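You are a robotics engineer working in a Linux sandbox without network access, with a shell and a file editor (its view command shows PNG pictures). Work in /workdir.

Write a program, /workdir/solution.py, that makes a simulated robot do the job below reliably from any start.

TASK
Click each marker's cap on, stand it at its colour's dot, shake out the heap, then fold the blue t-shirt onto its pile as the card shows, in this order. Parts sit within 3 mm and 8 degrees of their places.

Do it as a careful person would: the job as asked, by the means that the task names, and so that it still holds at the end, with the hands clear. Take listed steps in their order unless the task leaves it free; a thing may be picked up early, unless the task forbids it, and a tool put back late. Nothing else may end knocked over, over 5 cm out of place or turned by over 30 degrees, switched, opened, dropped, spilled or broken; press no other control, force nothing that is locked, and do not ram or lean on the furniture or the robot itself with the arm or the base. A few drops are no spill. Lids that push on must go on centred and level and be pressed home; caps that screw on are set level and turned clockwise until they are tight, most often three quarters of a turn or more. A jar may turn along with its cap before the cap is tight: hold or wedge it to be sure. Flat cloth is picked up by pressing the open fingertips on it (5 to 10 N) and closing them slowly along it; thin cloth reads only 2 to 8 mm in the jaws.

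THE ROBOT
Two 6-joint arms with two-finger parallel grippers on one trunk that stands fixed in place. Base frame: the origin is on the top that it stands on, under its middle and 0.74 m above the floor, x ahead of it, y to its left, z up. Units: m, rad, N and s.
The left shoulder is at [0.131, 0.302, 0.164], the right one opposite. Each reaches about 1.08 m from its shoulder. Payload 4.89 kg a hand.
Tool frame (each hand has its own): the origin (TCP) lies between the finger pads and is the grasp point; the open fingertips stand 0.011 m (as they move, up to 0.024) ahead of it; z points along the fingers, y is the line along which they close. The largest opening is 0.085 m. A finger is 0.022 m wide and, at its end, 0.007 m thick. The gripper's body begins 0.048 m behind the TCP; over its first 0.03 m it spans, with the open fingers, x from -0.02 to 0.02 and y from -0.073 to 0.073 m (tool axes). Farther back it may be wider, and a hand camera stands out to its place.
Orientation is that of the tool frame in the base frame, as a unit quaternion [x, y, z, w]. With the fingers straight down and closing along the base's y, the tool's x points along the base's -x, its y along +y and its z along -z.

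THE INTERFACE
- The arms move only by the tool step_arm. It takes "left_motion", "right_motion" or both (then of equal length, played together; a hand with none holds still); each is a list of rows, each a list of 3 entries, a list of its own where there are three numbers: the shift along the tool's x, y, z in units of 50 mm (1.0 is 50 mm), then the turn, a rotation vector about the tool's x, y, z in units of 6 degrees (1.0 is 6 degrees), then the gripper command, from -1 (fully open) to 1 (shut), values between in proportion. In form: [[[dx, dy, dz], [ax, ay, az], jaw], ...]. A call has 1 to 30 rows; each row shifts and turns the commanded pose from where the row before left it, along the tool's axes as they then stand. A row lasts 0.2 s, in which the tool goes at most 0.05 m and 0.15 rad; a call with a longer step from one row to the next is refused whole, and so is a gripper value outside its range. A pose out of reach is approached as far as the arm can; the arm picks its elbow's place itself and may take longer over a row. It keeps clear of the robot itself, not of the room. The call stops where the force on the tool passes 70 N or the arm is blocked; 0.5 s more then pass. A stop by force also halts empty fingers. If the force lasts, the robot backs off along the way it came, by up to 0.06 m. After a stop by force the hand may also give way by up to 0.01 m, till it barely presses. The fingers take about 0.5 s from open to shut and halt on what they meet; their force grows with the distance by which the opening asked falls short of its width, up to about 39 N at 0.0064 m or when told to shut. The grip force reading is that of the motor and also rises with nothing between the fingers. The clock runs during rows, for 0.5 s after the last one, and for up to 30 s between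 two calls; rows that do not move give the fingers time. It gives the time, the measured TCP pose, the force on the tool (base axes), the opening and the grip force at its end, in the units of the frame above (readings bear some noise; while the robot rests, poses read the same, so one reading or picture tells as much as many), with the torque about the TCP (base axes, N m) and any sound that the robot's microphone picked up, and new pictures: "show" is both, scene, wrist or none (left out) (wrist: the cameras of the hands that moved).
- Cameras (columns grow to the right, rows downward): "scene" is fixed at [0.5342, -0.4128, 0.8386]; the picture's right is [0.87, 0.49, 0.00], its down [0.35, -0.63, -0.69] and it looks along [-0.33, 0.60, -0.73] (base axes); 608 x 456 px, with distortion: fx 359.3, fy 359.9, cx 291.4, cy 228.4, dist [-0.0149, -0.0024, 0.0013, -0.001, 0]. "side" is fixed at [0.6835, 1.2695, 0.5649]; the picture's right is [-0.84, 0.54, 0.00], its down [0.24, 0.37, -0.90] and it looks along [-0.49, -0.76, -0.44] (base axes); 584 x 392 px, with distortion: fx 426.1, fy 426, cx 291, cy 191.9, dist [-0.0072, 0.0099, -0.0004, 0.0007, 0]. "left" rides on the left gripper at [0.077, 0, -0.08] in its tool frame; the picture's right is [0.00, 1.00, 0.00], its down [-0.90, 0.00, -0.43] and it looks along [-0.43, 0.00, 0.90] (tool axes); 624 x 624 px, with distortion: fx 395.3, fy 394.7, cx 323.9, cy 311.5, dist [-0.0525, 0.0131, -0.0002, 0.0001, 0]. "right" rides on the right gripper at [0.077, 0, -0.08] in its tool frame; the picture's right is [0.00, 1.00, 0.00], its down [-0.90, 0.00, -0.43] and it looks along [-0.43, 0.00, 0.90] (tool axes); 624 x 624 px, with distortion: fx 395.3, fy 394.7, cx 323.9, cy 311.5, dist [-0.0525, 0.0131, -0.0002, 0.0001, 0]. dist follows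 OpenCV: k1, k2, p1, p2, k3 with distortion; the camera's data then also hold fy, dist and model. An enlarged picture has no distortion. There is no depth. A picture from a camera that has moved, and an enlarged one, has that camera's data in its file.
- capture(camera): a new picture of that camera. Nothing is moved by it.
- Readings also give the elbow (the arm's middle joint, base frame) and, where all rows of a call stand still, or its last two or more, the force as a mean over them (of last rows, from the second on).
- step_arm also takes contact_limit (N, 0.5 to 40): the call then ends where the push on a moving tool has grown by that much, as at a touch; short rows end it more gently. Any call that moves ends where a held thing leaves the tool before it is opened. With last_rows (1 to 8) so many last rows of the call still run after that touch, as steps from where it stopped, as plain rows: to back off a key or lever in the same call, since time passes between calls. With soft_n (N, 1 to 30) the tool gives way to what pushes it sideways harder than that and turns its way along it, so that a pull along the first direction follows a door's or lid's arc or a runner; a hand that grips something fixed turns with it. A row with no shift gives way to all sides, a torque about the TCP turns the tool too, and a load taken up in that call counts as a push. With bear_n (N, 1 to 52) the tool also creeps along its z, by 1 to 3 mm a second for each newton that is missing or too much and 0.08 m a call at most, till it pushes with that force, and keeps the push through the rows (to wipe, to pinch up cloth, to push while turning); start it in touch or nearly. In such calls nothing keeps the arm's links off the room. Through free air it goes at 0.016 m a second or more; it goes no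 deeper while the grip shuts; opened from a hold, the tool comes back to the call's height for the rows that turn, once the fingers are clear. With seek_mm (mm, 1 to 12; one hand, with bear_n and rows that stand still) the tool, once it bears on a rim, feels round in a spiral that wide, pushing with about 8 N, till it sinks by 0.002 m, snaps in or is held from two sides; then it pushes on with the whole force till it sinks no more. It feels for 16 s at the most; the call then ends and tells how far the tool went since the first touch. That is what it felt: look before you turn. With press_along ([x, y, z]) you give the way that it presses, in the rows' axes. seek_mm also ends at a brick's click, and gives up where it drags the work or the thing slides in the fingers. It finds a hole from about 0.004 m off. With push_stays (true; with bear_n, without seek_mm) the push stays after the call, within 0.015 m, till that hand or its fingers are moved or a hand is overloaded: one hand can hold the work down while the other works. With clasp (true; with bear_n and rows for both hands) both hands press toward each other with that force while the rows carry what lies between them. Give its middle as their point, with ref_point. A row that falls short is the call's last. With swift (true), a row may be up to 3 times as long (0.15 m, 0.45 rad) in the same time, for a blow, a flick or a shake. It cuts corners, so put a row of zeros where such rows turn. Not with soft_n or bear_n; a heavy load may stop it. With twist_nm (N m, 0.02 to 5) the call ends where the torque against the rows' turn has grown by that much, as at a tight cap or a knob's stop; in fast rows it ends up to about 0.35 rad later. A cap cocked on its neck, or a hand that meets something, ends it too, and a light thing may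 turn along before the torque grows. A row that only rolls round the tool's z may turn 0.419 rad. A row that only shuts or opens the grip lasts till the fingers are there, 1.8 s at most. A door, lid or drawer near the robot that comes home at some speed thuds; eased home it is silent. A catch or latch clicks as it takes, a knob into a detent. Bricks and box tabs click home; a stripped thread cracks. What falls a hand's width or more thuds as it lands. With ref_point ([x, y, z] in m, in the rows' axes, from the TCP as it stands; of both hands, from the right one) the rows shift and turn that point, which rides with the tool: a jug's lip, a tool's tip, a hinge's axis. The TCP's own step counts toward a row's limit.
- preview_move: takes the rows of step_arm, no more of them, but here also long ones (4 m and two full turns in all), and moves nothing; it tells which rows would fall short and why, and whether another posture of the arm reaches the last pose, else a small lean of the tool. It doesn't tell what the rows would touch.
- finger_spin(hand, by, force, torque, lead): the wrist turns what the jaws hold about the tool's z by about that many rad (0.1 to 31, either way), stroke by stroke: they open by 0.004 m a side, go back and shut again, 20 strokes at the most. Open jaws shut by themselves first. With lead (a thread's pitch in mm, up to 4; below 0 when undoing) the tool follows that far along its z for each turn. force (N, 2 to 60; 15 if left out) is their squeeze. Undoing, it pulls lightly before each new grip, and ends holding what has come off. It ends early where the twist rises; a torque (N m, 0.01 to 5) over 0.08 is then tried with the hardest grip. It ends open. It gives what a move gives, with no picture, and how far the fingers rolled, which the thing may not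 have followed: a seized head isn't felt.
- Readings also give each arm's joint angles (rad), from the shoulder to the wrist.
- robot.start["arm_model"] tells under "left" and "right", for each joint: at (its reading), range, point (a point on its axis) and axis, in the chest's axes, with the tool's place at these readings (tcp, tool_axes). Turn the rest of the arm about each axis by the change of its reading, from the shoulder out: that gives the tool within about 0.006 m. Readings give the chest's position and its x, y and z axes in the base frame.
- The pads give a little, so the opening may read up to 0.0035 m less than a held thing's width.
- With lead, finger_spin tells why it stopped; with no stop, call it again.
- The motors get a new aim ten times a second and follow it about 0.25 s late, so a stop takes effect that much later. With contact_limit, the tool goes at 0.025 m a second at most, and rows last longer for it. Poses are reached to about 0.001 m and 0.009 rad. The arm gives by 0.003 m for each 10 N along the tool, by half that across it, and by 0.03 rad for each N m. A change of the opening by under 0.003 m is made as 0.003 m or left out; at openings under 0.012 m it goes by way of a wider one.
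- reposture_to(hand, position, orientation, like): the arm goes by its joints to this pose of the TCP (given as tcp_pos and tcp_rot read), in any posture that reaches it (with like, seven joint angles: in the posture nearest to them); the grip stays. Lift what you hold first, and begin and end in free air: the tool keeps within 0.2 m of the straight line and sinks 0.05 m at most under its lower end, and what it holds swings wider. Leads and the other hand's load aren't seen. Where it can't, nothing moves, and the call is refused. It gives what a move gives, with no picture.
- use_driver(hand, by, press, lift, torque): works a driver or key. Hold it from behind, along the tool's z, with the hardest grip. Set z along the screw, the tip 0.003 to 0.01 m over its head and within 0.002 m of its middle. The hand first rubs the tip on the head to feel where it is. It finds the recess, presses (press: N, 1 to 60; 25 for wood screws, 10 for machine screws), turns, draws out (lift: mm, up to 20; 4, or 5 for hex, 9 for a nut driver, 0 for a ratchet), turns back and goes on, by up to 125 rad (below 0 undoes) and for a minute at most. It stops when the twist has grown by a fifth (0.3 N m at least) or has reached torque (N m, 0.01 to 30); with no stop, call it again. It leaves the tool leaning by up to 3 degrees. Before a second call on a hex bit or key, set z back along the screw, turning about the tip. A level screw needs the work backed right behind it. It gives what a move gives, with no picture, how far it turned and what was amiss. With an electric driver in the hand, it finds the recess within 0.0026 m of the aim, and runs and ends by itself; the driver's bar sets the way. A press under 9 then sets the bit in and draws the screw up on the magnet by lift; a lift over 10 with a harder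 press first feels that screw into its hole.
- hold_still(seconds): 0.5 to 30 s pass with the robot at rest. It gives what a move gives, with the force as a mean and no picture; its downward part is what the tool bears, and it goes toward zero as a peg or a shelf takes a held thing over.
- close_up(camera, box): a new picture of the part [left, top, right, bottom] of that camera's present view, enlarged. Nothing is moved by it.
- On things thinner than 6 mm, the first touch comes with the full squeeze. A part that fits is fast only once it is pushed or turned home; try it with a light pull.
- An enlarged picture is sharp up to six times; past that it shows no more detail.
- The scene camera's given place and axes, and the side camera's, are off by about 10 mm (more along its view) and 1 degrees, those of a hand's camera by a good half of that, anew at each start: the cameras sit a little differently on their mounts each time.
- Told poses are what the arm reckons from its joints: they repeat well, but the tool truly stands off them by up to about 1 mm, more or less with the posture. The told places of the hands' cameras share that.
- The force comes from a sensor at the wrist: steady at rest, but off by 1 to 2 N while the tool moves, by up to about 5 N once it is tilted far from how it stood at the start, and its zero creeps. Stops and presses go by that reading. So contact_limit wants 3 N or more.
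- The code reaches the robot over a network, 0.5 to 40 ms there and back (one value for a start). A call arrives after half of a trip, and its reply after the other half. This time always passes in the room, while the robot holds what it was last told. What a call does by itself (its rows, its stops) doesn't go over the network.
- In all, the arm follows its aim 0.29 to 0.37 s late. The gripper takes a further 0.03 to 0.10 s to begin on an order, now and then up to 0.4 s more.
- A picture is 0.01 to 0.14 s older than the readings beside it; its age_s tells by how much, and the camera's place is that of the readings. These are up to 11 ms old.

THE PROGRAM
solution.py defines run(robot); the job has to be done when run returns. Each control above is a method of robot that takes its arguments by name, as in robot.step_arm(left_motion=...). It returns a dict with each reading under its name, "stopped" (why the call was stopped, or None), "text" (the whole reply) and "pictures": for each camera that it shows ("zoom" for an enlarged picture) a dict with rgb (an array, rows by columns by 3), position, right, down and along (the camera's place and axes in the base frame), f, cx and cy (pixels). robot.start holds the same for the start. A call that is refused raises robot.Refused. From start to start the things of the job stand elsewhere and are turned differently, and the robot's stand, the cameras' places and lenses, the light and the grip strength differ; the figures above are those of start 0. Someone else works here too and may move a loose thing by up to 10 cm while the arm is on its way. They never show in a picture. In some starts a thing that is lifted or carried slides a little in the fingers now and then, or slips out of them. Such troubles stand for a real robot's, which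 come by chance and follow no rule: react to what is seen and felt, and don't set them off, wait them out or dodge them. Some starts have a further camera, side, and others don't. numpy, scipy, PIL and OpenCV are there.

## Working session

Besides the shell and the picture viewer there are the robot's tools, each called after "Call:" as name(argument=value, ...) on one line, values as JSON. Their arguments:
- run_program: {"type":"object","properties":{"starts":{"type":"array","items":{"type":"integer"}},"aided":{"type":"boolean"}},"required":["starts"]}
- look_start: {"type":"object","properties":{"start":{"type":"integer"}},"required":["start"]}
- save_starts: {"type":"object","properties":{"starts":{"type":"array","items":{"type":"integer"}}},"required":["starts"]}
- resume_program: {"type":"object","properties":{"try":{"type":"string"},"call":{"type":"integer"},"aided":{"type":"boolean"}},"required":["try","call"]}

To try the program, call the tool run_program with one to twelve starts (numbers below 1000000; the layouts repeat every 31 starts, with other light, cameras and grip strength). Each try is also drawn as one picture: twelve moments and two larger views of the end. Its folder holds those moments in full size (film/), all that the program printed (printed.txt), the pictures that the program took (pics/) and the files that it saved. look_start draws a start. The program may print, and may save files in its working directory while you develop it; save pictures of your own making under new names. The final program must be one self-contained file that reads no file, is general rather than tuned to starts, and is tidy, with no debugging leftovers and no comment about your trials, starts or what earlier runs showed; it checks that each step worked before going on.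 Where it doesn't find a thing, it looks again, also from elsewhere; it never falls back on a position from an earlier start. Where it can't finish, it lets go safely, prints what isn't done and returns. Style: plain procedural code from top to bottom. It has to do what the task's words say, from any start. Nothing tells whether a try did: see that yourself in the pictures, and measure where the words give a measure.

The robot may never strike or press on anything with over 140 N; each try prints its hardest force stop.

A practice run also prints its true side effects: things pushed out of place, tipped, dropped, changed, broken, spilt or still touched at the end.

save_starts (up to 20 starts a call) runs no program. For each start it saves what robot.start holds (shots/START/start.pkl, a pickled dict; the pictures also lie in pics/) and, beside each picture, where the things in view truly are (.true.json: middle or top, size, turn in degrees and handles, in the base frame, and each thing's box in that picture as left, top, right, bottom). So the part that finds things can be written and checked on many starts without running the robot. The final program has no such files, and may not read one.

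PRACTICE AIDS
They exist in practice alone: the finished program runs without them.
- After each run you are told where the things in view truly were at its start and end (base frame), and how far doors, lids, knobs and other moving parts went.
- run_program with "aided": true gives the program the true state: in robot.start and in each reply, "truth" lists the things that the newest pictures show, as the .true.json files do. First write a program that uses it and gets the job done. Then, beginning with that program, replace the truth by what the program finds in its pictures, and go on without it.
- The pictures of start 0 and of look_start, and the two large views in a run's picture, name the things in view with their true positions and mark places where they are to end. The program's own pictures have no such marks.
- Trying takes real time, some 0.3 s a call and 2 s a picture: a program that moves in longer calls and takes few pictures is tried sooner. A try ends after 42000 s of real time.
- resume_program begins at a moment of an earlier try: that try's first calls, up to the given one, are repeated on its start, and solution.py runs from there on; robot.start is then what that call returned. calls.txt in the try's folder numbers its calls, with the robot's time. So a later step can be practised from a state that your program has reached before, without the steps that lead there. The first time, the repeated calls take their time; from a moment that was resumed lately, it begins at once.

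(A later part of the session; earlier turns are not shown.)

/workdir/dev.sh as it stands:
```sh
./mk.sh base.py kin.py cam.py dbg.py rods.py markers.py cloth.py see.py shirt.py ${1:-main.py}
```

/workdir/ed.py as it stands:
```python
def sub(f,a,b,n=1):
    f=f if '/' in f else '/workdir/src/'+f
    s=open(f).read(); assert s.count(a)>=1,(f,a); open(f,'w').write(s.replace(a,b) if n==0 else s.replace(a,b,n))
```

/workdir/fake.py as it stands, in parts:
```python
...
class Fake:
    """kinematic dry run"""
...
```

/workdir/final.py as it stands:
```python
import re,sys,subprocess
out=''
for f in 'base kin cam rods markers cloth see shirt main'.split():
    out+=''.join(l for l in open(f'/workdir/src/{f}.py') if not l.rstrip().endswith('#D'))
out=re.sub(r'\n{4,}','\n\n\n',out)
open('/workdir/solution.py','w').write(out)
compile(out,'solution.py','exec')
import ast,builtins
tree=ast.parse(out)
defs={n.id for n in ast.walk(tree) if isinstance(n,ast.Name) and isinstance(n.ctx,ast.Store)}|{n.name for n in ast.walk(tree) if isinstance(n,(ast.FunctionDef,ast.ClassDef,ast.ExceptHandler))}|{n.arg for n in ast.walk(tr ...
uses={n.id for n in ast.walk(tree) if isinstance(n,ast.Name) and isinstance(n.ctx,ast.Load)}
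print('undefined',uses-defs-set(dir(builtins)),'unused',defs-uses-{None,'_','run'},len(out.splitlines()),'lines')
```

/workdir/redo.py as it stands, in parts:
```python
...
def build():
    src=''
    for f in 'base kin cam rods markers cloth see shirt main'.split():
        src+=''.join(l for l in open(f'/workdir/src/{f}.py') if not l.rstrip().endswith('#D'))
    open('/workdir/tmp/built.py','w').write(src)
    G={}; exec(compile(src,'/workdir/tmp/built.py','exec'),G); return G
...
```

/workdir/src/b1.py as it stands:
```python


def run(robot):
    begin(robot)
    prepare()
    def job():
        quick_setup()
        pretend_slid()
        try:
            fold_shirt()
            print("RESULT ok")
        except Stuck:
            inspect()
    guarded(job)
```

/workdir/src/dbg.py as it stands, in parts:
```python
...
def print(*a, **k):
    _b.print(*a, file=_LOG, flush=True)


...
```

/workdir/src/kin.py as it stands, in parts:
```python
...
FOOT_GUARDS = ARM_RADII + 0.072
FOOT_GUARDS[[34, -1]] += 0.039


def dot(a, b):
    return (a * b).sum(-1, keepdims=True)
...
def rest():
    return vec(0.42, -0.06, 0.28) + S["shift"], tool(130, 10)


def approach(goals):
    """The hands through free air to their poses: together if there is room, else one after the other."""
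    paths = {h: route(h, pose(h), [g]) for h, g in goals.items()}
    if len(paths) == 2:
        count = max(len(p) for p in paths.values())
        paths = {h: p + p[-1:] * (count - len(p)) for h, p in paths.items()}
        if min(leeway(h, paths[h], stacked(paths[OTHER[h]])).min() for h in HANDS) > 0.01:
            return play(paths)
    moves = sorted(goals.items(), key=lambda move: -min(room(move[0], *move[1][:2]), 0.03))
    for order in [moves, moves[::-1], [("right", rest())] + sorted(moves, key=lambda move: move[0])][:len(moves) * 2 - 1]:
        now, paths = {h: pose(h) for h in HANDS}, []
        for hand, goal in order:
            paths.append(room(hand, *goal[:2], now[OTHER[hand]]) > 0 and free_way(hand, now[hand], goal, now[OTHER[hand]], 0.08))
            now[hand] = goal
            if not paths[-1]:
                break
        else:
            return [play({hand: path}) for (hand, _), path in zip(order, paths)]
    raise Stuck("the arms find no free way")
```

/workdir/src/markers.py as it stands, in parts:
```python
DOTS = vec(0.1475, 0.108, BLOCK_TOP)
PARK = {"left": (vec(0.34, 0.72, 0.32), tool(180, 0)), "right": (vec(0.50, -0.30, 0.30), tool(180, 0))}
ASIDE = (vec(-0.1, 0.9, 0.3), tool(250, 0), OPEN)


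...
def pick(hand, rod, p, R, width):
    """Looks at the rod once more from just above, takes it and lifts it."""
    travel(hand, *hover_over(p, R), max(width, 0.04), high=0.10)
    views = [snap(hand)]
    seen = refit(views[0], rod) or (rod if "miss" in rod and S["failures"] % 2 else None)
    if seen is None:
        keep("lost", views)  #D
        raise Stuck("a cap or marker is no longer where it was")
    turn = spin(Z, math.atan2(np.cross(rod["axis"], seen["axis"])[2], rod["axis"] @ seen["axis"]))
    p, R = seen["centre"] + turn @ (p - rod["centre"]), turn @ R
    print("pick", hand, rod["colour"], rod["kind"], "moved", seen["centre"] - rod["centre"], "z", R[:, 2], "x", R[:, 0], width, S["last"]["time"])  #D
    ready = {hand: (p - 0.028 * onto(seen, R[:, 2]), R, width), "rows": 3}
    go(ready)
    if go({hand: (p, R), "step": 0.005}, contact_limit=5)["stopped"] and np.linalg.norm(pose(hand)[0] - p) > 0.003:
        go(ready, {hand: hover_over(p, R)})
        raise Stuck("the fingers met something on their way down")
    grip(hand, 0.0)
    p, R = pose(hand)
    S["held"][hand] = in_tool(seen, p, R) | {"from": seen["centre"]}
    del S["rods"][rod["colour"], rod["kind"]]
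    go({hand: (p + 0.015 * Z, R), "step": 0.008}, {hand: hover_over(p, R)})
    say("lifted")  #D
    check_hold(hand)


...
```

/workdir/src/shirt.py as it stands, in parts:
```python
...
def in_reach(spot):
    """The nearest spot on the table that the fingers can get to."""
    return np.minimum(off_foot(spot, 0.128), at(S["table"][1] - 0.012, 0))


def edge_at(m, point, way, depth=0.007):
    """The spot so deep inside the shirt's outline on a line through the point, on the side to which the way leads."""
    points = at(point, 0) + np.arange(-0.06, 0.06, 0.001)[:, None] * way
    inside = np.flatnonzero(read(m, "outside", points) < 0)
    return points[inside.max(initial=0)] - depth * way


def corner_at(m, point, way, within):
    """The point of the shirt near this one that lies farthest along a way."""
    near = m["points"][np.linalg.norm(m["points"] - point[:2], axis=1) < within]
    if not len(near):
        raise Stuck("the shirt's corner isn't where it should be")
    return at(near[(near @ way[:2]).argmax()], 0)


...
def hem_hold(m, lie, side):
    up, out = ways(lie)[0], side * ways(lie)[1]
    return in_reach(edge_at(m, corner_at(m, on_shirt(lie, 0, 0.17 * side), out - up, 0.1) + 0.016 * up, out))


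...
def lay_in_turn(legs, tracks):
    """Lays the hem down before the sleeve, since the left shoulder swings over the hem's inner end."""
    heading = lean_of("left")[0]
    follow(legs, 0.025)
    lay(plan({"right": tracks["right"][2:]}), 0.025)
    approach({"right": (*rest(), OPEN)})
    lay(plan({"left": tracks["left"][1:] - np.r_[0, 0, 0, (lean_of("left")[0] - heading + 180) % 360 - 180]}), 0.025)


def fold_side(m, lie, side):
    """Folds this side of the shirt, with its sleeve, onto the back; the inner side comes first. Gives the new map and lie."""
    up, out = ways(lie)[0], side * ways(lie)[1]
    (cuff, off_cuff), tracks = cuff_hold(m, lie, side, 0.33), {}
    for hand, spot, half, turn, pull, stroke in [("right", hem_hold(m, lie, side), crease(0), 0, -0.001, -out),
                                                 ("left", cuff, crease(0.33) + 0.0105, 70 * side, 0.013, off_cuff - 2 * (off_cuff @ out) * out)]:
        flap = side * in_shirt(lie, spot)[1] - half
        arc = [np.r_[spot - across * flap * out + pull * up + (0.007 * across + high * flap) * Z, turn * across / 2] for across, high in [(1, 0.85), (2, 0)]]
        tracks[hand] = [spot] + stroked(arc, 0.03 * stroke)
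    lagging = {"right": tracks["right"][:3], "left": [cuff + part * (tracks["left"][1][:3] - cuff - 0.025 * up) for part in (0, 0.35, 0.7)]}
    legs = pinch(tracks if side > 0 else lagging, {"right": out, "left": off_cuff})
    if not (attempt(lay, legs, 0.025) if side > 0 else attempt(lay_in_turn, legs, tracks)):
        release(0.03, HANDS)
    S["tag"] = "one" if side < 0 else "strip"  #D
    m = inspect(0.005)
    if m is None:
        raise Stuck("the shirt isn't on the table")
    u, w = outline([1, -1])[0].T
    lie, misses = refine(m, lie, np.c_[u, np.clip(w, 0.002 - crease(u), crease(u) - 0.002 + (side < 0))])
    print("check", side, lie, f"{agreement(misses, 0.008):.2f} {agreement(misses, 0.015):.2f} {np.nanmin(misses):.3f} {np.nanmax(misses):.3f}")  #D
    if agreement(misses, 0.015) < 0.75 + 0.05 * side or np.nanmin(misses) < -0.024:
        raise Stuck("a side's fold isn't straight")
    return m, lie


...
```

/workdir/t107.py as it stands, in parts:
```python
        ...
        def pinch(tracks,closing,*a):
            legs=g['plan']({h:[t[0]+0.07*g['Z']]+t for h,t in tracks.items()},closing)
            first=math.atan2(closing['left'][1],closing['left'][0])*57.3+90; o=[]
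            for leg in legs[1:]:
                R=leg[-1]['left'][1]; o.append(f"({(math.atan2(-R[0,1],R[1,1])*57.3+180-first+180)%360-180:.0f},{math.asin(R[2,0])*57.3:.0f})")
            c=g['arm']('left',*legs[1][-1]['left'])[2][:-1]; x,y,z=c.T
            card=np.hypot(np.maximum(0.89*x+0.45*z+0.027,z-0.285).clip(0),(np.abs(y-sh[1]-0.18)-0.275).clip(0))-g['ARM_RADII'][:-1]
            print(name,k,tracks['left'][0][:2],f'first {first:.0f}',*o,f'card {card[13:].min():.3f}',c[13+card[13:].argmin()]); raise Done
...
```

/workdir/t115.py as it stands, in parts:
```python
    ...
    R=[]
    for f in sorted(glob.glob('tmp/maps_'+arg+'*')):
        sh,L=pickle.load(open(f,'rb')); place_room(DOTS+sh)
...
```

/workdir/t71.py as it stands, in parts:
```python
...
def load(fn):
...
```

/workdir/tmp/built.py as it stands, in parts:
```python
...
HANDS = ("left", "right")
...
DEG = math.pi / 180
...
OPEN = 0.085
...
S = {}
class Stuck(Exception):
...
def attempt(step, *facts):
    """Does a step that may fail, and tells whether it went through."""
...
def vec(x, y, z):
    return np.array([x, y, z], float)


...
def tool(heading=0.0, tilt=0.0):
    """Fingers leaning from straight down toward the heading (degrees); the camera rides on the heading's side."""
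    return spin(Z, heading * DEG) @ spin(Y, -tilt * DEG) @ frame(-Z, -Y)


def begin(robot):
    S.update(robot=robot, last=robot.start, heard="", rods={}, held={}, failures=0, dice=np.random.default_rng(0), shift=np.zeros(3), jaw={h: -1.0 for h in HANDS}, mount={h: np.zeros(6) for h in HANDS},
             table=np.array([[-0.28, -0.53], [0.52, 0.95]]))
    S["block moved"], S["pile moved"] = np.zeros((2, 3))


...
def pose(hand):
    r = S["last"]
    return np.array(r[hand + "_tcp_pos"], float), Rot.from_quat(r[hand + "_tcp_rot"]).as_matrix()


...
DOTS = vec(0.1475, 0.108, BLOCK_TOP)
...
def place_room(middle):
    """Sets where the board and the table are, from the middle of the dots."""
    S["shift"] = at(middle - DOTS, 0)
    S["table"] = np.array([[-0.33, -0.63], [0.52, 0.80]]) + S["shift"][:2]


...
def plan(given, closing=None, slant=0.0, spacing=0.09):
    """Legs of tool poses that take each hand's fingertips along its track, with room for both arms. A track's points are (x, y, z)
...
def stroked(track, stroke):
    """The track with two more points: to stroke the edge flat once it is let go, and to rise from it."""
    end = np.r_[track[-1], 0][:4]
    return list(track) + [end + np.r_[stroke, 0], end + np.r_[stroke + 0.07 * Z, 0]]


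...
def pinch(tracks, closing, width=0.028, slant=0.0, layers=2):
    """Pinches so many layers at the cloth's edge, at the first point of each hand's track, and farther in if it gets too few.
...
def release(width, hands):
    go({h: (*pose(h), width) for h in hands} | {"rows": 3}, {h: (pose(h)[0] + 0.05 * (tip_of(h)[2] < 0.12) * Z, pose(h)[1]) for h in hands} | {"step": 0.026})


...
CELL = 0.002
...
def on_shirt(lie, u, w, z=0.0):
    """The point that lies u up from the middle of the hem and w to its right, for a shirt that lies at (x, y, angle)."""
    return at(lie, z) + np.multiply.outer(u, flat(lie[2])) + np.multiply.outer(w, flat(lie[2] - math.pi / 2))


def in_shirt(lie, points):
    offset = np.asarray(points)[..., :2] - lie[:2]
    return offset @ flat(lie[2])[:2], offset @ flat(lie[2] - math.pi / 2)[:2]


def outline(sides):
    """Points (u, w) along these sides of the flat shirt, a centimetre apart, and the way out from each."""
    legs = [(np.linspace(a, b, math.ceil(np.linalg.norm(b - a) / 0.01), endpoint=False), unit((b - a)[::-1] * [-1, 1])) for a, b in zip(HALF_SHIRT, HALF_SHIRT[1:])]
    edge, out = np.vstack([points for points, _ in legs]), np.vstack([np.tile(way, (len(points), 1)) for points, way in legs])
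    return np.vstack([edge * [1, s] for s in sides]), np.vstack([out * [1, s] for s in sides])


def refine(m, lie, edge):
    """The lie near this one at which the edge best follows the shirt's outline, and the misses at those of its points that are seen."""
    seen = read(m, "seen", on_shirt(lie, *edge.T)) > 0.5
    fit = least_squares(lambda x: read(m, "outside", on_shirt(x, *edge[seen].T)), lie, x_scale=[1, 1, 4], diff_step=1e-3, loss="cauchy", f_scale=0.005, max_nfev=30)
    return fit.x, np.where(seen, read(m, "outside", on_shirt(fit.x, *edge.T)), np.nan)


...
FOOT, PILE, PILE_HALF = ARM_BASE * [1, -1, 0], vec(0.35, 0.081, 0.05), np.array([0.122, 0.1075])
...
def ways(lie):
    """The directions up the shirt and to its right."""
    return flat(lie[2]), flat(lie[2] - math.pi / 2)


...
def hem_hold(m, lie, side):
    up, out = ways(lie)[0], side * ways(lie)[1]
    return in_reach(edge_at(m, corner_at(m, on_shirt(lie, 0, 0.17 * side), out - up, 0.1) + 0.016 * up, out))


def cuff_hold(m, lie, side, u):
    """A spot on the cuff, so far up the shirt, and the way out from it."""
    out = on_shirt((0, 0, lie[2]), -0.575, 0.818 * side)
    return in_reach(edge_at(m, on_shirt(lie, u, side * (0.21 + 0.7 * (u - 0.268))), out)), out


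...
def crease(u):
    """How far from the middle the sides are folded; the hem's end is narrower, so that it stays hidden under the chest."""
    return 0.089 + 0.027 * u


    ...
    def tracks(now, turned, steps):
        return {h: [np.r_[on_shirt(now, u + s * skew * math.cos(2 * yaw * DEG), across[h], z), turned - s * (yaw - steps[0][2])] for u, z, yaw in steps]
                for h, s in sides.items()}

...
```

View /workdir/tmp/a.png

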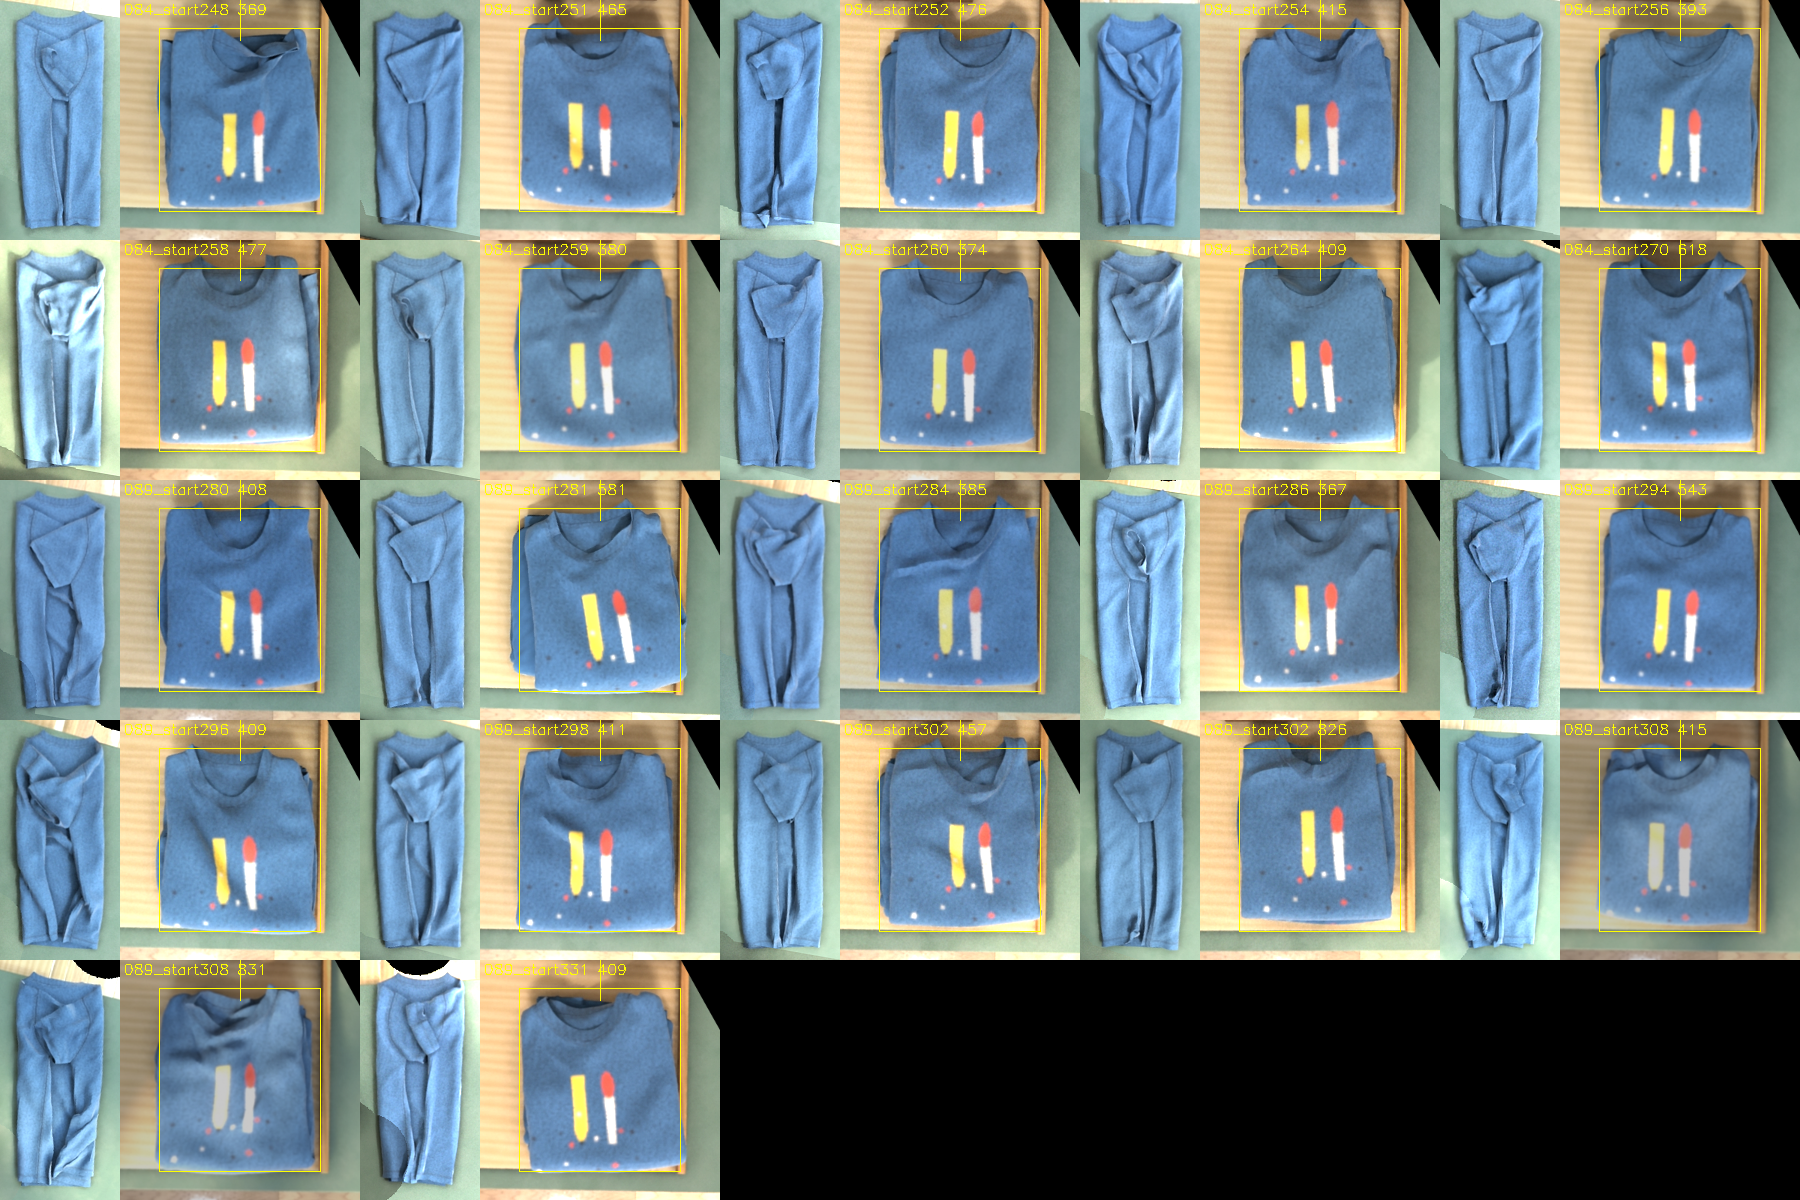

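```bash
cd /workdir && cat > t116.py <<'E'
from redo import *
import pickle
np.set_printoptions(precision=3,suppress=True,linewidth=250)
G=build(); globals().update({k:v for k,v in G.items() if k[0]!='_'})
def lean(R,first=0): return f"({(math.atan2(-R[0,1],R[1,1])*57.3+180-first+180)%360-180:.0f},{math.asin(R[2,0])*57.3:.0f})"
def one(name,sh,m,lie,m1=None):
    f=Fake(0,G); f.thick=0.003; S.clear(); begin(f); place_room(DOTS+sh)
    side=-1; up, out = ways(lie)[0], side * ways(lie)[1]
    (cuff, off_cuff), tracks = cuff_hold(m, lie, side, 0.33), {}
    for hand, spot, half, turn, pull, stroke in [("right", hem_hold(m, lie, side), crease(0), 0, -0.001, -out),("left", cuff, crease(0.33) + 0.0105, 70 * side, 0.013, off_cuff - 2 * (off_cuff @ out) * out)]:
        flap = side * in_shirt(lie, spot)[1] - half
        arc = [np.r_[spot - across * flap * out + pull * up + (0.007 * across + high * flap) * Z, turn * across / 2] for across, high in [(1, 0.85), (2, 0)]]
        tracks[hand] = [spot] + stroked(arc, 0.03 * stroke)
    first=math.atan2(off_cuff[1],off_cuff[0])*57.3+90
    u,w=outline([1,-1])[0].T
    l1,_=refine(m1,lie,np.c_[u,np.clip(w,0.002-crease(u),1)])
    try:
        legs=plan({h:[t[0]+0.07*Z]+t for h,t in tracks.items()},{"right": out, "left": off_cuff})
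        txt=' '.join(h[0]+''.join(lean(l[-1][h][1],first*(h=='left')) for l in legs[1:4]) for h in HANDS)
    except Stuck as e: txt=str(e)
    print(name,f'dy {sh[1]:5.2f} lie',lie[:2],f'{lie[2]/DEG:3.0f} foot {np.linalg.norm((tracks["right"][2][:2]-FOOT[:2])):.3f} turned {(l1[2]-lie[2])/DEG:4.1f}',txt,flush=True)
for arg in sys.argv[1:]:
    for f in sorted(glob.glob('tmp/maps_'+arg+'*')):
        sh,L=pickle.load(open(f,'rb'))
        for i in range(len(L)-2):
            A=[len(x[1]['points'])*CELL**2 for x in L[i:i+3]]
            if L[i][3]>0.78 and 0.12<A[1]<0.15 and A[2]<0.105: one(f[9:-4].replace('start',''),sh,L[i][1],L[i][2],L[i+1][1])
E
(python t116.py 084 > tmp/o1 &  python t116.py 089 > tmp/o2; wait); cat tmp/o1 tmp/o2
```

```text
084_248 dy -0.00 lie [0.341 0.317]  99 foot 0.282 turned  0.7 l(0,45)(5,45)(-50,45) r(99,30)(99,30)(99,45)
084_251 dy  0.05 lie [0.369 0.316] 100 foot 0.289 turned  0.7 l(0,45)(5,45)(-50,45) r(100,30)(100,30)(100,45)
084_252 dy  0.10 lie [0.328 0.369]  98 foot 0.245 turned -1.6 l(20,30)(25,58)(30,58) r(158,45)(118,45)(118,45)
084_254 dy  0.00 lie [0.295 0.295]  91 foot 0.232 turned -3.3 l(0,30)(5,45)(30,45) r(91,45)(91,45)(91,45)
084_256 dy  0.10 lie [0.319 0.374] 101 foot 0.235 turned -2.1 l(40,30)(25,58)(50,58) r(101,30)(101,30)(101,30)
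084_258 dy  0.10 lie [0.331 0.383] 102 foot 0.245 turned -0.9 l(60,30)(25,58)(30,58) r(122,30)(102,45)(122,45)
084_259 dy  0.10 lie [0.348 0.382] 102 foot 0.278 turned  0.8 l(20,30)(25,58)(-10,58) r(162,45)(122,45)(122,45)
084_260 dy  0.05 lie [0.385 0.334] 103 foot 0.318 turned  1.2 l(0,45)(-15,45)(-70,45) r(103,15)(103,45)(103,30)
084_264 dy  0.00 lie [0.331 0.32 ] 100 foot 0.264 turned  1.7 l(0,45)(-15,45)(-50,45) r(100,30)(100,45)(100,45)
084_270 dy  0.10 lie [0.345 0.401] 108 foot 0.272 turned  1.7 l(20,30)(25,45)(-30,45) r(148,45)(128,58)(128,45)
089_280 dy -0.00 lie [0.328 0.314] 100 foot 0.257 turned  0.4 l(0,45)(-15,45)(-50,45) r(100,30)(100,45)(120,58)
089_281 dy  0.05 lie [0.391 0.329] 103 foot 0.319 turned  1.3 l(0,45)(-15,45)(-70,45) r(103,15)(103,45)(103,30)
089_281 dy  0.05 lie [0.386 0.337] 103 foot 0.320 turned  1.0 l(0,45)(-15,45)(-70,45) r(103,15)(103,45)(103,30)
089_284 dy -0.00 lie [0.322 0.325] 101 foot 0.259 turned  0.9 l(0,30)(-15,30)(-50,30) r(101,30)(101,58)(121,58)
089_286 dy  0.00 lie [0.342 0.319]  99 foot 0.284 turned  0.7 l(0,45)(5,45)(-50,45) r(99,30)(99,30)(99,45)
089_288 dy  0.10 lie [0.31  0.369] 100 foot 0.214 turned -3.4 l(20,30)(25,45)(30,58) r(160,45)(120,45)(120,45)
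089_288 dy  0.10 lie [0.313 0.398] 102 foot 0.214 turned -2.9 l(20,15)(25,58)(50,58) r(142,45)(122,45)(122,45)
089_292 dy -0.10 lie [0.335 0.267] 106 foot 0.286 turned  1.3 l(-20,45)(-35,45)(-70,45) r(-74,-15)(-74,-15)(-74,-30)
089_294 dy  0.00 lie [0.341 0.318] 100 foot 0.283 turned  1.4 l(0,45)(-15,45)(-50,45) r(100,30)(100,45)(100,45)
089_296 dy -0.00 lie [0.339 0.33 ] 102 foot 0.260 turned  2.0 l(0,45)(-15,45)(-50,45) r(102,30)(102,58)(122,58)
089_298 dy  0.10 lie [0.356 0.394] 105 foot 0.283 turned  0.1 l(40,30)(25,58)(-30,58) r(105,30)(105,45)(105,45)
089_302 dy  0.10 lie [0.345 0.383] 101 foot 0.277 turned  0.3 l(20,30)(25,58)(-10,58) r(161,45)(121,45)(121,45)
089_302 dy  0.10 lie [0.332 0.405] 109 foot 0.241 turned -0.7 l(20,30)(25,58)(30,58) r(149,45)(109,45)(109,45)
089_308 dy -0.05 lie [0.319 0.265]  93 foot 0.274 turned  0.5 l(0,45)(-15,45)(-50,45) r(93,30)(93,30)(93,45)
089_308 dy -0.05 lie [0.344 0.313] 105 foot 0.285 turned  1.9 l(0,45)(-35,30)(-70,30) r(105,30)(105,45)(105,45)
089_308 dy -0.05 lie [0.337 0.309] 103 foot 0.274 turned  0.6 l(0,45)(-35,45)(-70,45) r(103,30)(103,45)(103,45)
089_331 dy -0.10 lie [0.279 0.245]  88 foot 0.258 turned  0.2 l(0,45)(-35,45)(-30,45) r(88,30)(88,45)(88,45)
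```

```bash
cd /workdir && cp src/shirt.py src/shirt_v13.py && cp src/kin.py src/kin_v6.py && cp src/markers.py src/markers_v6.py && cat > e104.py <<'E'
from ed import sub
sub('shirt.py','''    """Lays the hem down before the sleeve, since the left shoulder swings over the hem's inner end."""''','''    """Lays the hem down just before the sleeve, since the left shoulder swings over a hem that lies near its foot."""''')
sub('shirt.py','''    lagging = {"right": tracks["right"][:3], "left": [cuff + part * (tracks["left"][1][:3] - cuff - 0.025 * up) for part in (0, 0.35, 0.7)]}
    legs = pinch(tracks if side > 0 else lagging, {"right": out, "left": off_cuff})
    if not (attempt(lay, legs, 0.025) if side > 0 else attempt(lay_in_turn, legs, tracks)):
        release(0.03, HANDS)
''','''    closing, (top, end) = {"right": out, "left": off_cuff}, tracks["left"][1:3]
    if side < 0 and np.linalg.norm((tracks["right"][2][:3] - FOOT)) < 0.252:
        tracks["left"][1] = 0.55 * top + 0.45 * end
        laid = attempt(lay_in_turn, pinch({"right": tracks["right"][:3], "left": [cuff, top[:3], tracks["left"][1][:3]]}, closing), tracks)
    else:
        laid = attempt(lay, pinch(tracks, closing), 0.025)
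    if not laid:
        release(0.03, HANDS)
''')
sub('shirt.py','np.linalg.norm((tracks["right"][2][:3] - FOOT))','np.linalg.norm(tracks["right"][2][:3] - FOOT)')
sub('shirt.py','''    return in_reach(edge_at(m, corner_at(m, on_shirt(lie, 0, 0.17 * side), out - up, 0.1) + 0.016 * up, out))''',
'''    spot = edge_at(m, corner_at(m, on_shirt(lie, 0, 0.17 * side), out - up, 0.1) + 0.016 * up, out)
    return in_reach(spot - np.linalg.norm(in_reach(spot) - spot) * out)''')
sub('kin.py','''    for order in [moves, moves[::-1], [("right", rest())] + sorted(moves, key=lambda move: move[0])][:len(moves) * 2 - 1]:''',
'''    giving_way = [[("right", place)] + sorted(moves, key=lambda move: move[0]) for place in (rest(), PARK["right"])]
    for order in [moves, moves[::-1], *giving_way][:len(moves) ** 2]:''')
sub('markers.py','''np.linalg.norm(pose(hand)[0] - p) > 0.003:''','''np.linalg.norm(pose(hand)[0] - p) > 0.003 + 0.001 * S["failures"]:''')
sub('markers.py','''PARK = {"left": (vec(0.34, 0.72, 0.32), tool(180, 0)), "right": (vec(0.50, -0.30, 0.30), tool(180, 0))}
ASIDE = (vec(-0.1, 0.9, 0.3), tool(250, 0), OPEN)
''','')
sub('kin.py','''FOOT_GUARDS[[34, -1]] += 0.039
''','''FOOT_GUARDS[[34, -1]] += 0.039
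PARK = {"left": (vec(0.34, 0.72, 0.32), tool(180, 0)), "right": (vec(0.50, -0.30, 0.30), tool(180, 0))}
ASIDE = (vec(-0.1, 0.9, 0.3), tool(250, 0), OPEN)
''')
E
python e104.py && ./dev.sh b1.py && (python t109.py > tmp/o1 2>&1 & python t114.py 2>&1 | head -9 > tmp/o2; wait); cat tmp/o1; for s in runs/093*; do grep -B8 "^\[one\]" $s/log.txt | grep "^open" | cut -c1-60 | sed "s/^/$(basename $s) /"; done
```

```text
288 407 0.310 l(20,30)(20,58)(20,58)r(140,45)(120,45)(120,45)|r(120,45)(120,45)(120,58)|l(-31,45)(-50,45)(-50,45)(-50,45)|
288 567 0.313 l(40,30)(40,58)(40,58)r(122,45)(122,45)(122,45)|r(122,45)(122,45)(122,58)|l(-11,45)(-30,45)(-30,45)(-30,45)|
302 395 0.345 l(20,30)(25,58)(-10,58)(-30,58)(-50,58)r(161,45)(121,45)(121,45)(121,45)(121,45)|
302 766 0.332 l(20,30)(20,58)(20,58)r(129,45)(129,58)(129,58)|r(129,58)(129,58)(129,58)|l(-31,45)(-50,45)(-50,45)(-50,45)|
298 348 0.356 l(40,30)(25,58)(-30,58)(-50,58)(-50,58)r(105,30)(105,45)(105,45)(105,45)(105,45)|
252 417 0.328 l(20,30)(40,45)(40,45)r(158,45)(98,45)(98,30)|r(98,30)(98,30)(98,30)|l(-31,30)(-50,30)(-50,30)(-50,30)|
256 333 0.319 l(20,30)(40,45)(40,45)r(161,45)(101,30)(101,30)|r(101,30)(101,30)(101,30)|l(-31,30)(-50,30)(-50,30)(-50,30)|
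258 416 0.331 l(60,30)(40,58)(40,58)r(122,30)(102,30)(102,30)|r(102,30)(102,30)(102,30)|l(9,45)(-10,45)(-10,45)(-10,45)|
!! call 4 (6 rows) close {('right', 'gaps'): (0.004, 5)} {'left': [0.03, 0.66, 0.04], 'right': [0.2, 0.36, 0.04]}
!! call 5 (3 rows) close {('right', 'gaps'): (0.004, 2)} {'left': [0.03, 0.66, 0.04], 'right': [0.2, 0.36, 0.04]}
!! call 6 (3 rows) close {('right', 'gaps'): (0.004, 2)} {'left': [0.03, 0.66, 0.04], 'right': [0.2, 0.36, 0.04]}
!! call 7 (3 rows) close {('right', 'gaps'): (0.004, 2)} {'left': [0.03, 0.66, 0.04], 'right': [0.2, 0.36, 0.04]}
!! call 8 (5 rows) close {('right', 'gaps'): (0.004, 4)} {'left': [0.03, 0.66, 0.04], 'right': [0.2, 0.36, 0.04]}
259 319 0.348 l(20,30)(25,58)(-10,58)(-30,58)(-50,58)r(162,45)(122,45)(122,45)(122,45)(122,45)|
270 435 0.337 l(20,30)(25,58)(30,58)(30,58)(50,58)r(141,45)(101,45)(101,45)(101,45)(101,45)|
270 514 0.341 l(20,30)(25,58)(-10,58)(-30,58)(-50,58)r(145,45)(125,45)(125,45)(125,45)(125,58)|
270 559 0.345 l(20,30)(25,45)(-30,45)(-50,45)(-50,45)r(148,45)(128,58)(128,45)(128,45)(128,45)|
280 348 0.328 l(0,45)(-15,45)(-50,45)(-70,45)(-90,45)r(100,30)(100,45)(120,58)(120,58)(120,58)|
296 351 0.339 l(0,45)(-15,45)(-50,45)(-70,45)(-90,45)r(102,30)(102,58)(122,58)(122,58)(122,58)|
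281 525 0.391 l(0,45)(-15,45)(-70,45)(-70,45)(-70,45)r(103,15)(103,45)(103,30)(103,30)(103,30)|
331 348 0.279 l(0,45)(-35,45)(-30,45)(-30,45)(-10,45)r(88,30)(88,45)(88,45)(88,45)(88,45)|
308 357 0.319 l(0,45)(-15,45)(-50,45)(-70,45)(-70,45)r(93,30)(93,30)(93,45)(93,45)(93,45)|
292 608 0.335 l(-20,45)(-35,45)(-70,45)(-70,45)(-70,45)r(-74,-15)(-74,-15)(-74,-30)(-74,-30)(-74,-30)|
254 355 0.295 l(0,30)(20,30)(20,30)r(91,45)(91,45)(91,45)|r(91,45)(91,45)(91,45)|l(-51,30)(-70,30)(-70,30)(-70,30)|
093_start262 open [0.335 0.257 1.68 ] [0.344 0.27  1.745] 0.94 print 0.0 
093_start270 open [0.326 0.367 1.69 ] [0.349 0.4   1.85 ] 0.99 print 0.0 
093_start281 open [0.389 0.323 1.747] [0.398 0.35  1.85 ] 0.96 print 0.0 
093_start288 open [0.359 0.396 1.822] [0.349 0.4   1.85 ] 0.97 print 0.0 
093_start292 open [0.336 0.255 1.678] [0.345 0.27  1.745] 0.98 print 0.0 
093_start294 open [0.301 0.296 1.634] [0.347 0.34  1.815] 0.85 print 0.0 
093_start302 open [0.336 0.37  1.742] [0.348 0.4   1.85 ] 0.94 print 0.0 
093_start308 open [0.284 0.255 1.541] [0.345 0.31  1.78 ] 0.80 print 0.0 
093_start405 open [0.386 0.331 1.752] [0.399 0.35  1.85 ] 0.99 print 0.0 
093_start407 open [0.357 0.386 1.781] [0.348 0.4   1.85 ] 0.93 print 0.0 
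093_start414 open [0.338 0.386 1.767] [0.348 0.4   1.85 ] 0.98 print 0.0 
093_start424 open [0.342 0.26  1.698] [0.345 0.27  1.745] 0.99 print 0.0 
```

```bash
cd /workdir && sed -i 's/- FOOT) < 0.252:/- FOOT) < 0.263:/' src/shirt.py && ./dev.sh b1.py && cat tmp/o2 | tail -3 | cut -c1-200; (timeout 280 python dry6.py 1 20 > tmp/o1 2>&1 & (python t109.py 2>&1 | grep -E "^(270|280|296|331)" > tmp/o3; timeout 200 python dry6.py 2 15 > tmp/o2 2>&1); wait); cat tmp/o3; cat tmp/o1 tmp/o2 | grep -v "^!!" | cut -c1-90
```

```text
left [0.432 0.207 0.171] [137.685  30.   ] [0.047] (np.float64(0.3669595368434898), array(0.397))
right [0.267 0.203 0.169] [227.685  -0.   ] [0.047] (np.float64(0.21255586656317796), array(0.506))
[0.395 0.102 0.351] -0.04603375426541091 0.06900015747542584 -0.0001973843650060203
270 435 0.337 l(20,30)(40,45)(20,45)r(141,45)(121,45)(121,45)|r(121,45)(121,45)(121,45)|l(-31,30)(-50,30)(-50,30)(-50,30)|
270 514 0.341 l(20,30)(25,58)(-10,58)(-30,58)(-50,58)r(145,45)(125,45)(125,45)(125,45)(125,58)|
270 559 0.345 l(20,30)(25,45)(-30,45)(-50,45)(-50,45)r(148,45)(128,58)(128,45)(128,45)(128,45)|
280 348 0.328 l(0,45)(0,45)(0,45)r(100,30)(100,30)(100,30)|r(100,30)(100,30)(100,30)|l(-51,30)(-70,30)(-70,30)(-70,30)|
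296 351 0.339 l(0,45)(0,45)(0,45)r(102,30)(102,30)(102,30)|r(102,30)(102,30)(102,30)|l(-51,30)(-70,30)(-70,30)(-70,30)|
331 348 0.279 l(0,45)(-20,45)(0,45)r(-92,-15)(-92,-15)(-92,-15)|r(-92,-15)(-92,-15)(-92,-15)|l(-51,30)(-70,30)(-70,30)(-70,30)|
4 [-0.001 -0.005 -0.03 ] [-0.01   0.011] ok [('left', array([137.,  30.]), array([0.059]))
0 [ 0.    -0.021 -0.015] [0.003 0.   ] ok [('left', array([137.,  15.]), array([0.056])), 
4 [-0.005 -0.008 -0.094] [-0.001 -0.014] ok [('left', array([137.,  30.]), array([0.061]))
3 [ 0.002 -0.015 -0.068] [-0.006 -0.01 ] ok [('left', array([137.,  15.]), array([0.07])),
13 [-0.005 -0.018  0.028] [ 0.008 -0.054] ok [('left', array([139.,  15.]), array([0.07]))
4 [-0.028 -0.017 -0.075] [ 0.002 -0.001] ok [('left', array([137.,  15.]), array([0.048]))
0 [ 0.02  -0.028 -0.073] [0.016 0.007] ok [('left', array([137.,  15.]), array([0.055])), 
4 [ 0.003 -0.021 -0.149] [ 0.001 -0.003] ok [('left', array([137.,  15.]), array([0.056]))
3 [-0.02  -0.023 -0.054] [-0.008 -0.007] ok [('left', array([137.,  15.]), array([0.07])),
13 [-0.004 -0.015 -0.08 ] [0.005 0.011] ok [('left', array([137.,  15.]), array([0.063])),
4 [-0.001 -0.025 -0.006] [-0.004  0.011] ok [('left', array([137.,  30.]), array([0.06])),
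0 [-0.018 -0.004 -0.051] [-0.01  -0.011] ok [('left', array([137.,  15.]), array([0.057]))
4 [-0.004 -0.012 -0.109] [-0.009 -0.001] ok [('left', array([137.,  30.]), array([0.062]))
3 [-0.011 -0.012 -0.004] [-0.013 -0.   ] ok [('left', array([137.,  15.]), array([0.07])),
13 [ 0.01  -0.019 -0.099] [ 0.006 -0.   ] ok [('left', array([137.,  15.]), array([0.066])
4 [ 0.006 -0.019 -0.139] [-0.001 -0.013] ok [('left', array([137.,  30.]), array([0.061]))
0 [ 0.004 -0.013 -0.148] [-0.01   0.011] ok [('left', array([137.,  15.]), array([0.053]))
4 [ 0.003 -0.023 -0.05 ] [0.004 0.003] ok [('left', array([137.,  30.]), array([0.06])), (
3 [ 0.006 -0.012 -0.056] [-0.002  0.014] ok [('left', array([137.,  15.]), array([0.07])),
13 [-0.032 -0.017 -0.048] [-0.011  0.001] ok [('left', array([137.,  15.]), array([0.064])
4 [-0.003 -0.021 -0.075] [-0.02   0.027] ok [('left', array([136.,  15.]), array([0.056]))
0 [ 0.009 -0.019 -0.004] [ 0.002 -0.015] ok [('left', array([137.,  15.]), array([0.057]))
4 [ 0.007 -0.019 -0.07 ] [-0.006  0.003] ok [('left', array([137.,  15.]), array([0.046]))
3 [-0.006 -0.008 -0.086] [ 0.001 -0.021] ok [('left', array([138.,  15.]), array([0.07])),
13 [ 0.005 -0.013 -0.03 ] [ 0.003 -0.023] ok [('left', array([138.,  15.]), array([0.067])
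4 [ 0.004  0.01  -0.148] [-0.014 -0.032] ok [('left', array([138.,  30.]), array([0.061]))
0 [ 0.005 -0.013  0.015] [ 0.006 -0.001] ok [('left', array([137.,  15.]), array([0.055]))
4 [-0.002 -0.017  0.002] [-0.009 -0.013] ok [('left', array([137.,  15.]), array([0.047]))
3 [-0.002  0.007 -0.096] [-0.009 -0.015] ok [('left', array([138.,  15.]), array([0.048]))
13 [ 0.007 -0.018  0.029] [-0.015  0.015] ok [('left', array([136.,  15.]), array([0.063])
4 [ 0.007 -0.032 -0.041] [ 0.01  -0.003] ok [('left', array([137.,  15.]), array([0.047]))
0 [ 0.007  0.013 -0.034] [-0.002 -0.019] ok [('left', array([138.,  15.]), array([0.056]))
4 [ 0.003 -0.017 -0.061] [-0.001  0.007] ok [('left', array([137.,  15.]), array([0.046]))
3 [-0.018 -0.033 -0.196] [ 0.01  -0.004] ok [('left', array([137.,  15.]), array([0.047]))
13 [ 0.013 -0.015 -0.095] [ 0.004 -0.006] ok [('left', array([137.,  15.]), array([0.066])
```

```bash
cd /workdir && python - <<'E'
from ed import sub
sub('shirt.py','"left": [cuff, top[:3], tracks["left"][1][:3]]}','"left": [cuff, top, tracks["left"][1]]}')
E
./dev.sh b1.py; (python t109.py 2>&1 | grep -v "^!!" > tmp/o1 & (python dry2.py 4 0 2>&1 | cut -c1-150 > tmp/o2); wait); cat tmp/o1 tmp/o2; python final.py; cp solution.py tmp/final_094.py
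```

```text
288 407 0.310 l(20,30)(25,58)(29,58)r(140,45)(120,45)(120,45)|r(120,45)(120,45)(120,58)|l(-31,45)(-50,45)(-50,45)(-50,45)|
288 567 0.313 l(40,30)(45,58)(29,58)r(122,45)(122,45)(122,45)|r(122,45)(122,45)(122,58)|l(-11,45)(-30,45)(-30,45)(-30,45)|
302 395 0.345 l(20,30)(25,58)(-10,58)(-30,58)(-50,58)r(161,45)(121,45)(121,45)(121,45)(121,45)|
302 766 0.332 l(20,30)(25,58)(9,58)r(129,45)(129,45)(129,45)|r(129,45)(129,45)(129,58)|l(-31,45)(-50,45)(-50,45)(-50,45)|
298 348 0.356 l(40,30)(25,58)(-30,58)(-50,58)(-50,58)r(105,30)(105,45)(105,45)(105,45)(105,45)|
252 417 0.328 l(20,30)(25,58)(9,58)r(158,45)(118,45)(118,45)|r(118,45)(118,45)(118,45)|l(-31,45)(-50,45)(-50,45)(-50,45)|
256 333 0.319 l(20,30)(25,45)(9,45)r(161,45)(121,45)(121,45)|r(121,45)(121,45)(121,58)|l(-31,45)(-50,45)(-50,45)(-50,45)|
258 416 0.331 l(60,30)(25,58)(9,58)r(122,30)(122,45)(122,45)|r(122,45)(122,45)(122,45)|l(9,45)(-10,45)(-10,45)(-10,45)|
259 319 0.348 l(20,30)(25,58)(-10,58)(-30,58)(-50,58)r(162,45)(122,45)(122,45)(122,45)(122,45)|
270 435 0.337 l(20,30)(25,58)(-11,58)r(141,45)(121,45)(121,45)|r(121,45)(121,45)(121,58)|l(-31,45)(-50,45)(-50,45)(-50,45)|
270 514 0.341 l(20,30)(25,58)(-10,58)(-30,58)(-50,58)r(145,45)(125,45)(125,45)(125,45)(125,58)|
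270 559 0.345 l(20,30)(25,45)(-30,45)(-50,45)(-50,45)r(148,45)(128,58)(128,45)(128,45)(128,45)|
280 348 0.328 l(0,45)(-15,45)(-31,45)r(100,30)(100,45)(100,45)|r(100,45)(100,45)(100,45)|l(-51,45)(-70,45)(-70,45)(-70,45)|
296 351 0.339 l(0,45)(-15,45)(-31,45)r(102,30)(102,45)(102,45)|r(102,45)(102,45)(102,58)|l(-51,45)(-70,45)(-70,45)(-70,45)|
281 525 0.391 l(0,45)(-15,45)(-70,45)(-70,45)(-70,45)r(103,15)(103,45)(103,30)(103,30)(103,30)|
331 348 0.279 l(0,45)(-35,45)(-51,45)r(88,30)(88,45)(88,45)|r(88,45)(88,45)(88,58)|l(-51,45)(-70,45)(-70,45)(-70,45)|
308 357 0.319 l(0,45)(-15,45)(-50,45)(-70,45)(-70,45)r(93,30)(93,30)(93,45)(93,45)(93,45)|
292 608 0.335 l(-20,45)(-35,45)(-70,45)(-70,45)(-70,45)r(-74,-15)(-74,-15)(-74,-30)(-74,-30)(-74,-30)|
254 355 0.295 l(0,30)(5,45)(-11,45)r(91,45)(91,45)(91,45)|r(91,45)(91,45)(91,58)|l(-51,45)(-70,45)(-70,45)(-70,45)|
!! start 4
!! heap pinch l[286.  -0.] cost 1
!! tail pinch r[236. -30.] cost 15
!! diag pinch r[84. 30.] l[229.  15.] cost 121
!! call 46 (10 rows) close {('right', 'gaps'): (0.004, 5)} {'left': [-0.02, 0.68, 0.1], 'right': [0.17, 0.35, 0.1]}
!! flat pinch r[146.  45.] l[341.  30.] cost 110
!! one pinch r[106.  30.] l[251.  15.] cost 18
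!! bare pinch r[151.  30.] l[241.  15.] cost 22
!! pile pinch l[182.   0.] r[  2. -14.] cost 8
!! time 308.2
!! start 0
!! heap pinch l[284.  -0.] cost 1
!! tail pinch r[236. -15.] cost 3
!! diag pinch r[78.  0.] l[223.  -0.] cost 25
!! flat pinch r[104.  30.] l[319.  45.] cost 38
!! one pinch r[284. -15.] l[249.  15.] cost 9
!! bare pinch r[148.  30.] l[238.  15.] cost 12
!! pile pinch l[182.   0.] r[  2. -14.] cost 6
!! time 306.1
undefined set() unused set() 1890 lines
```

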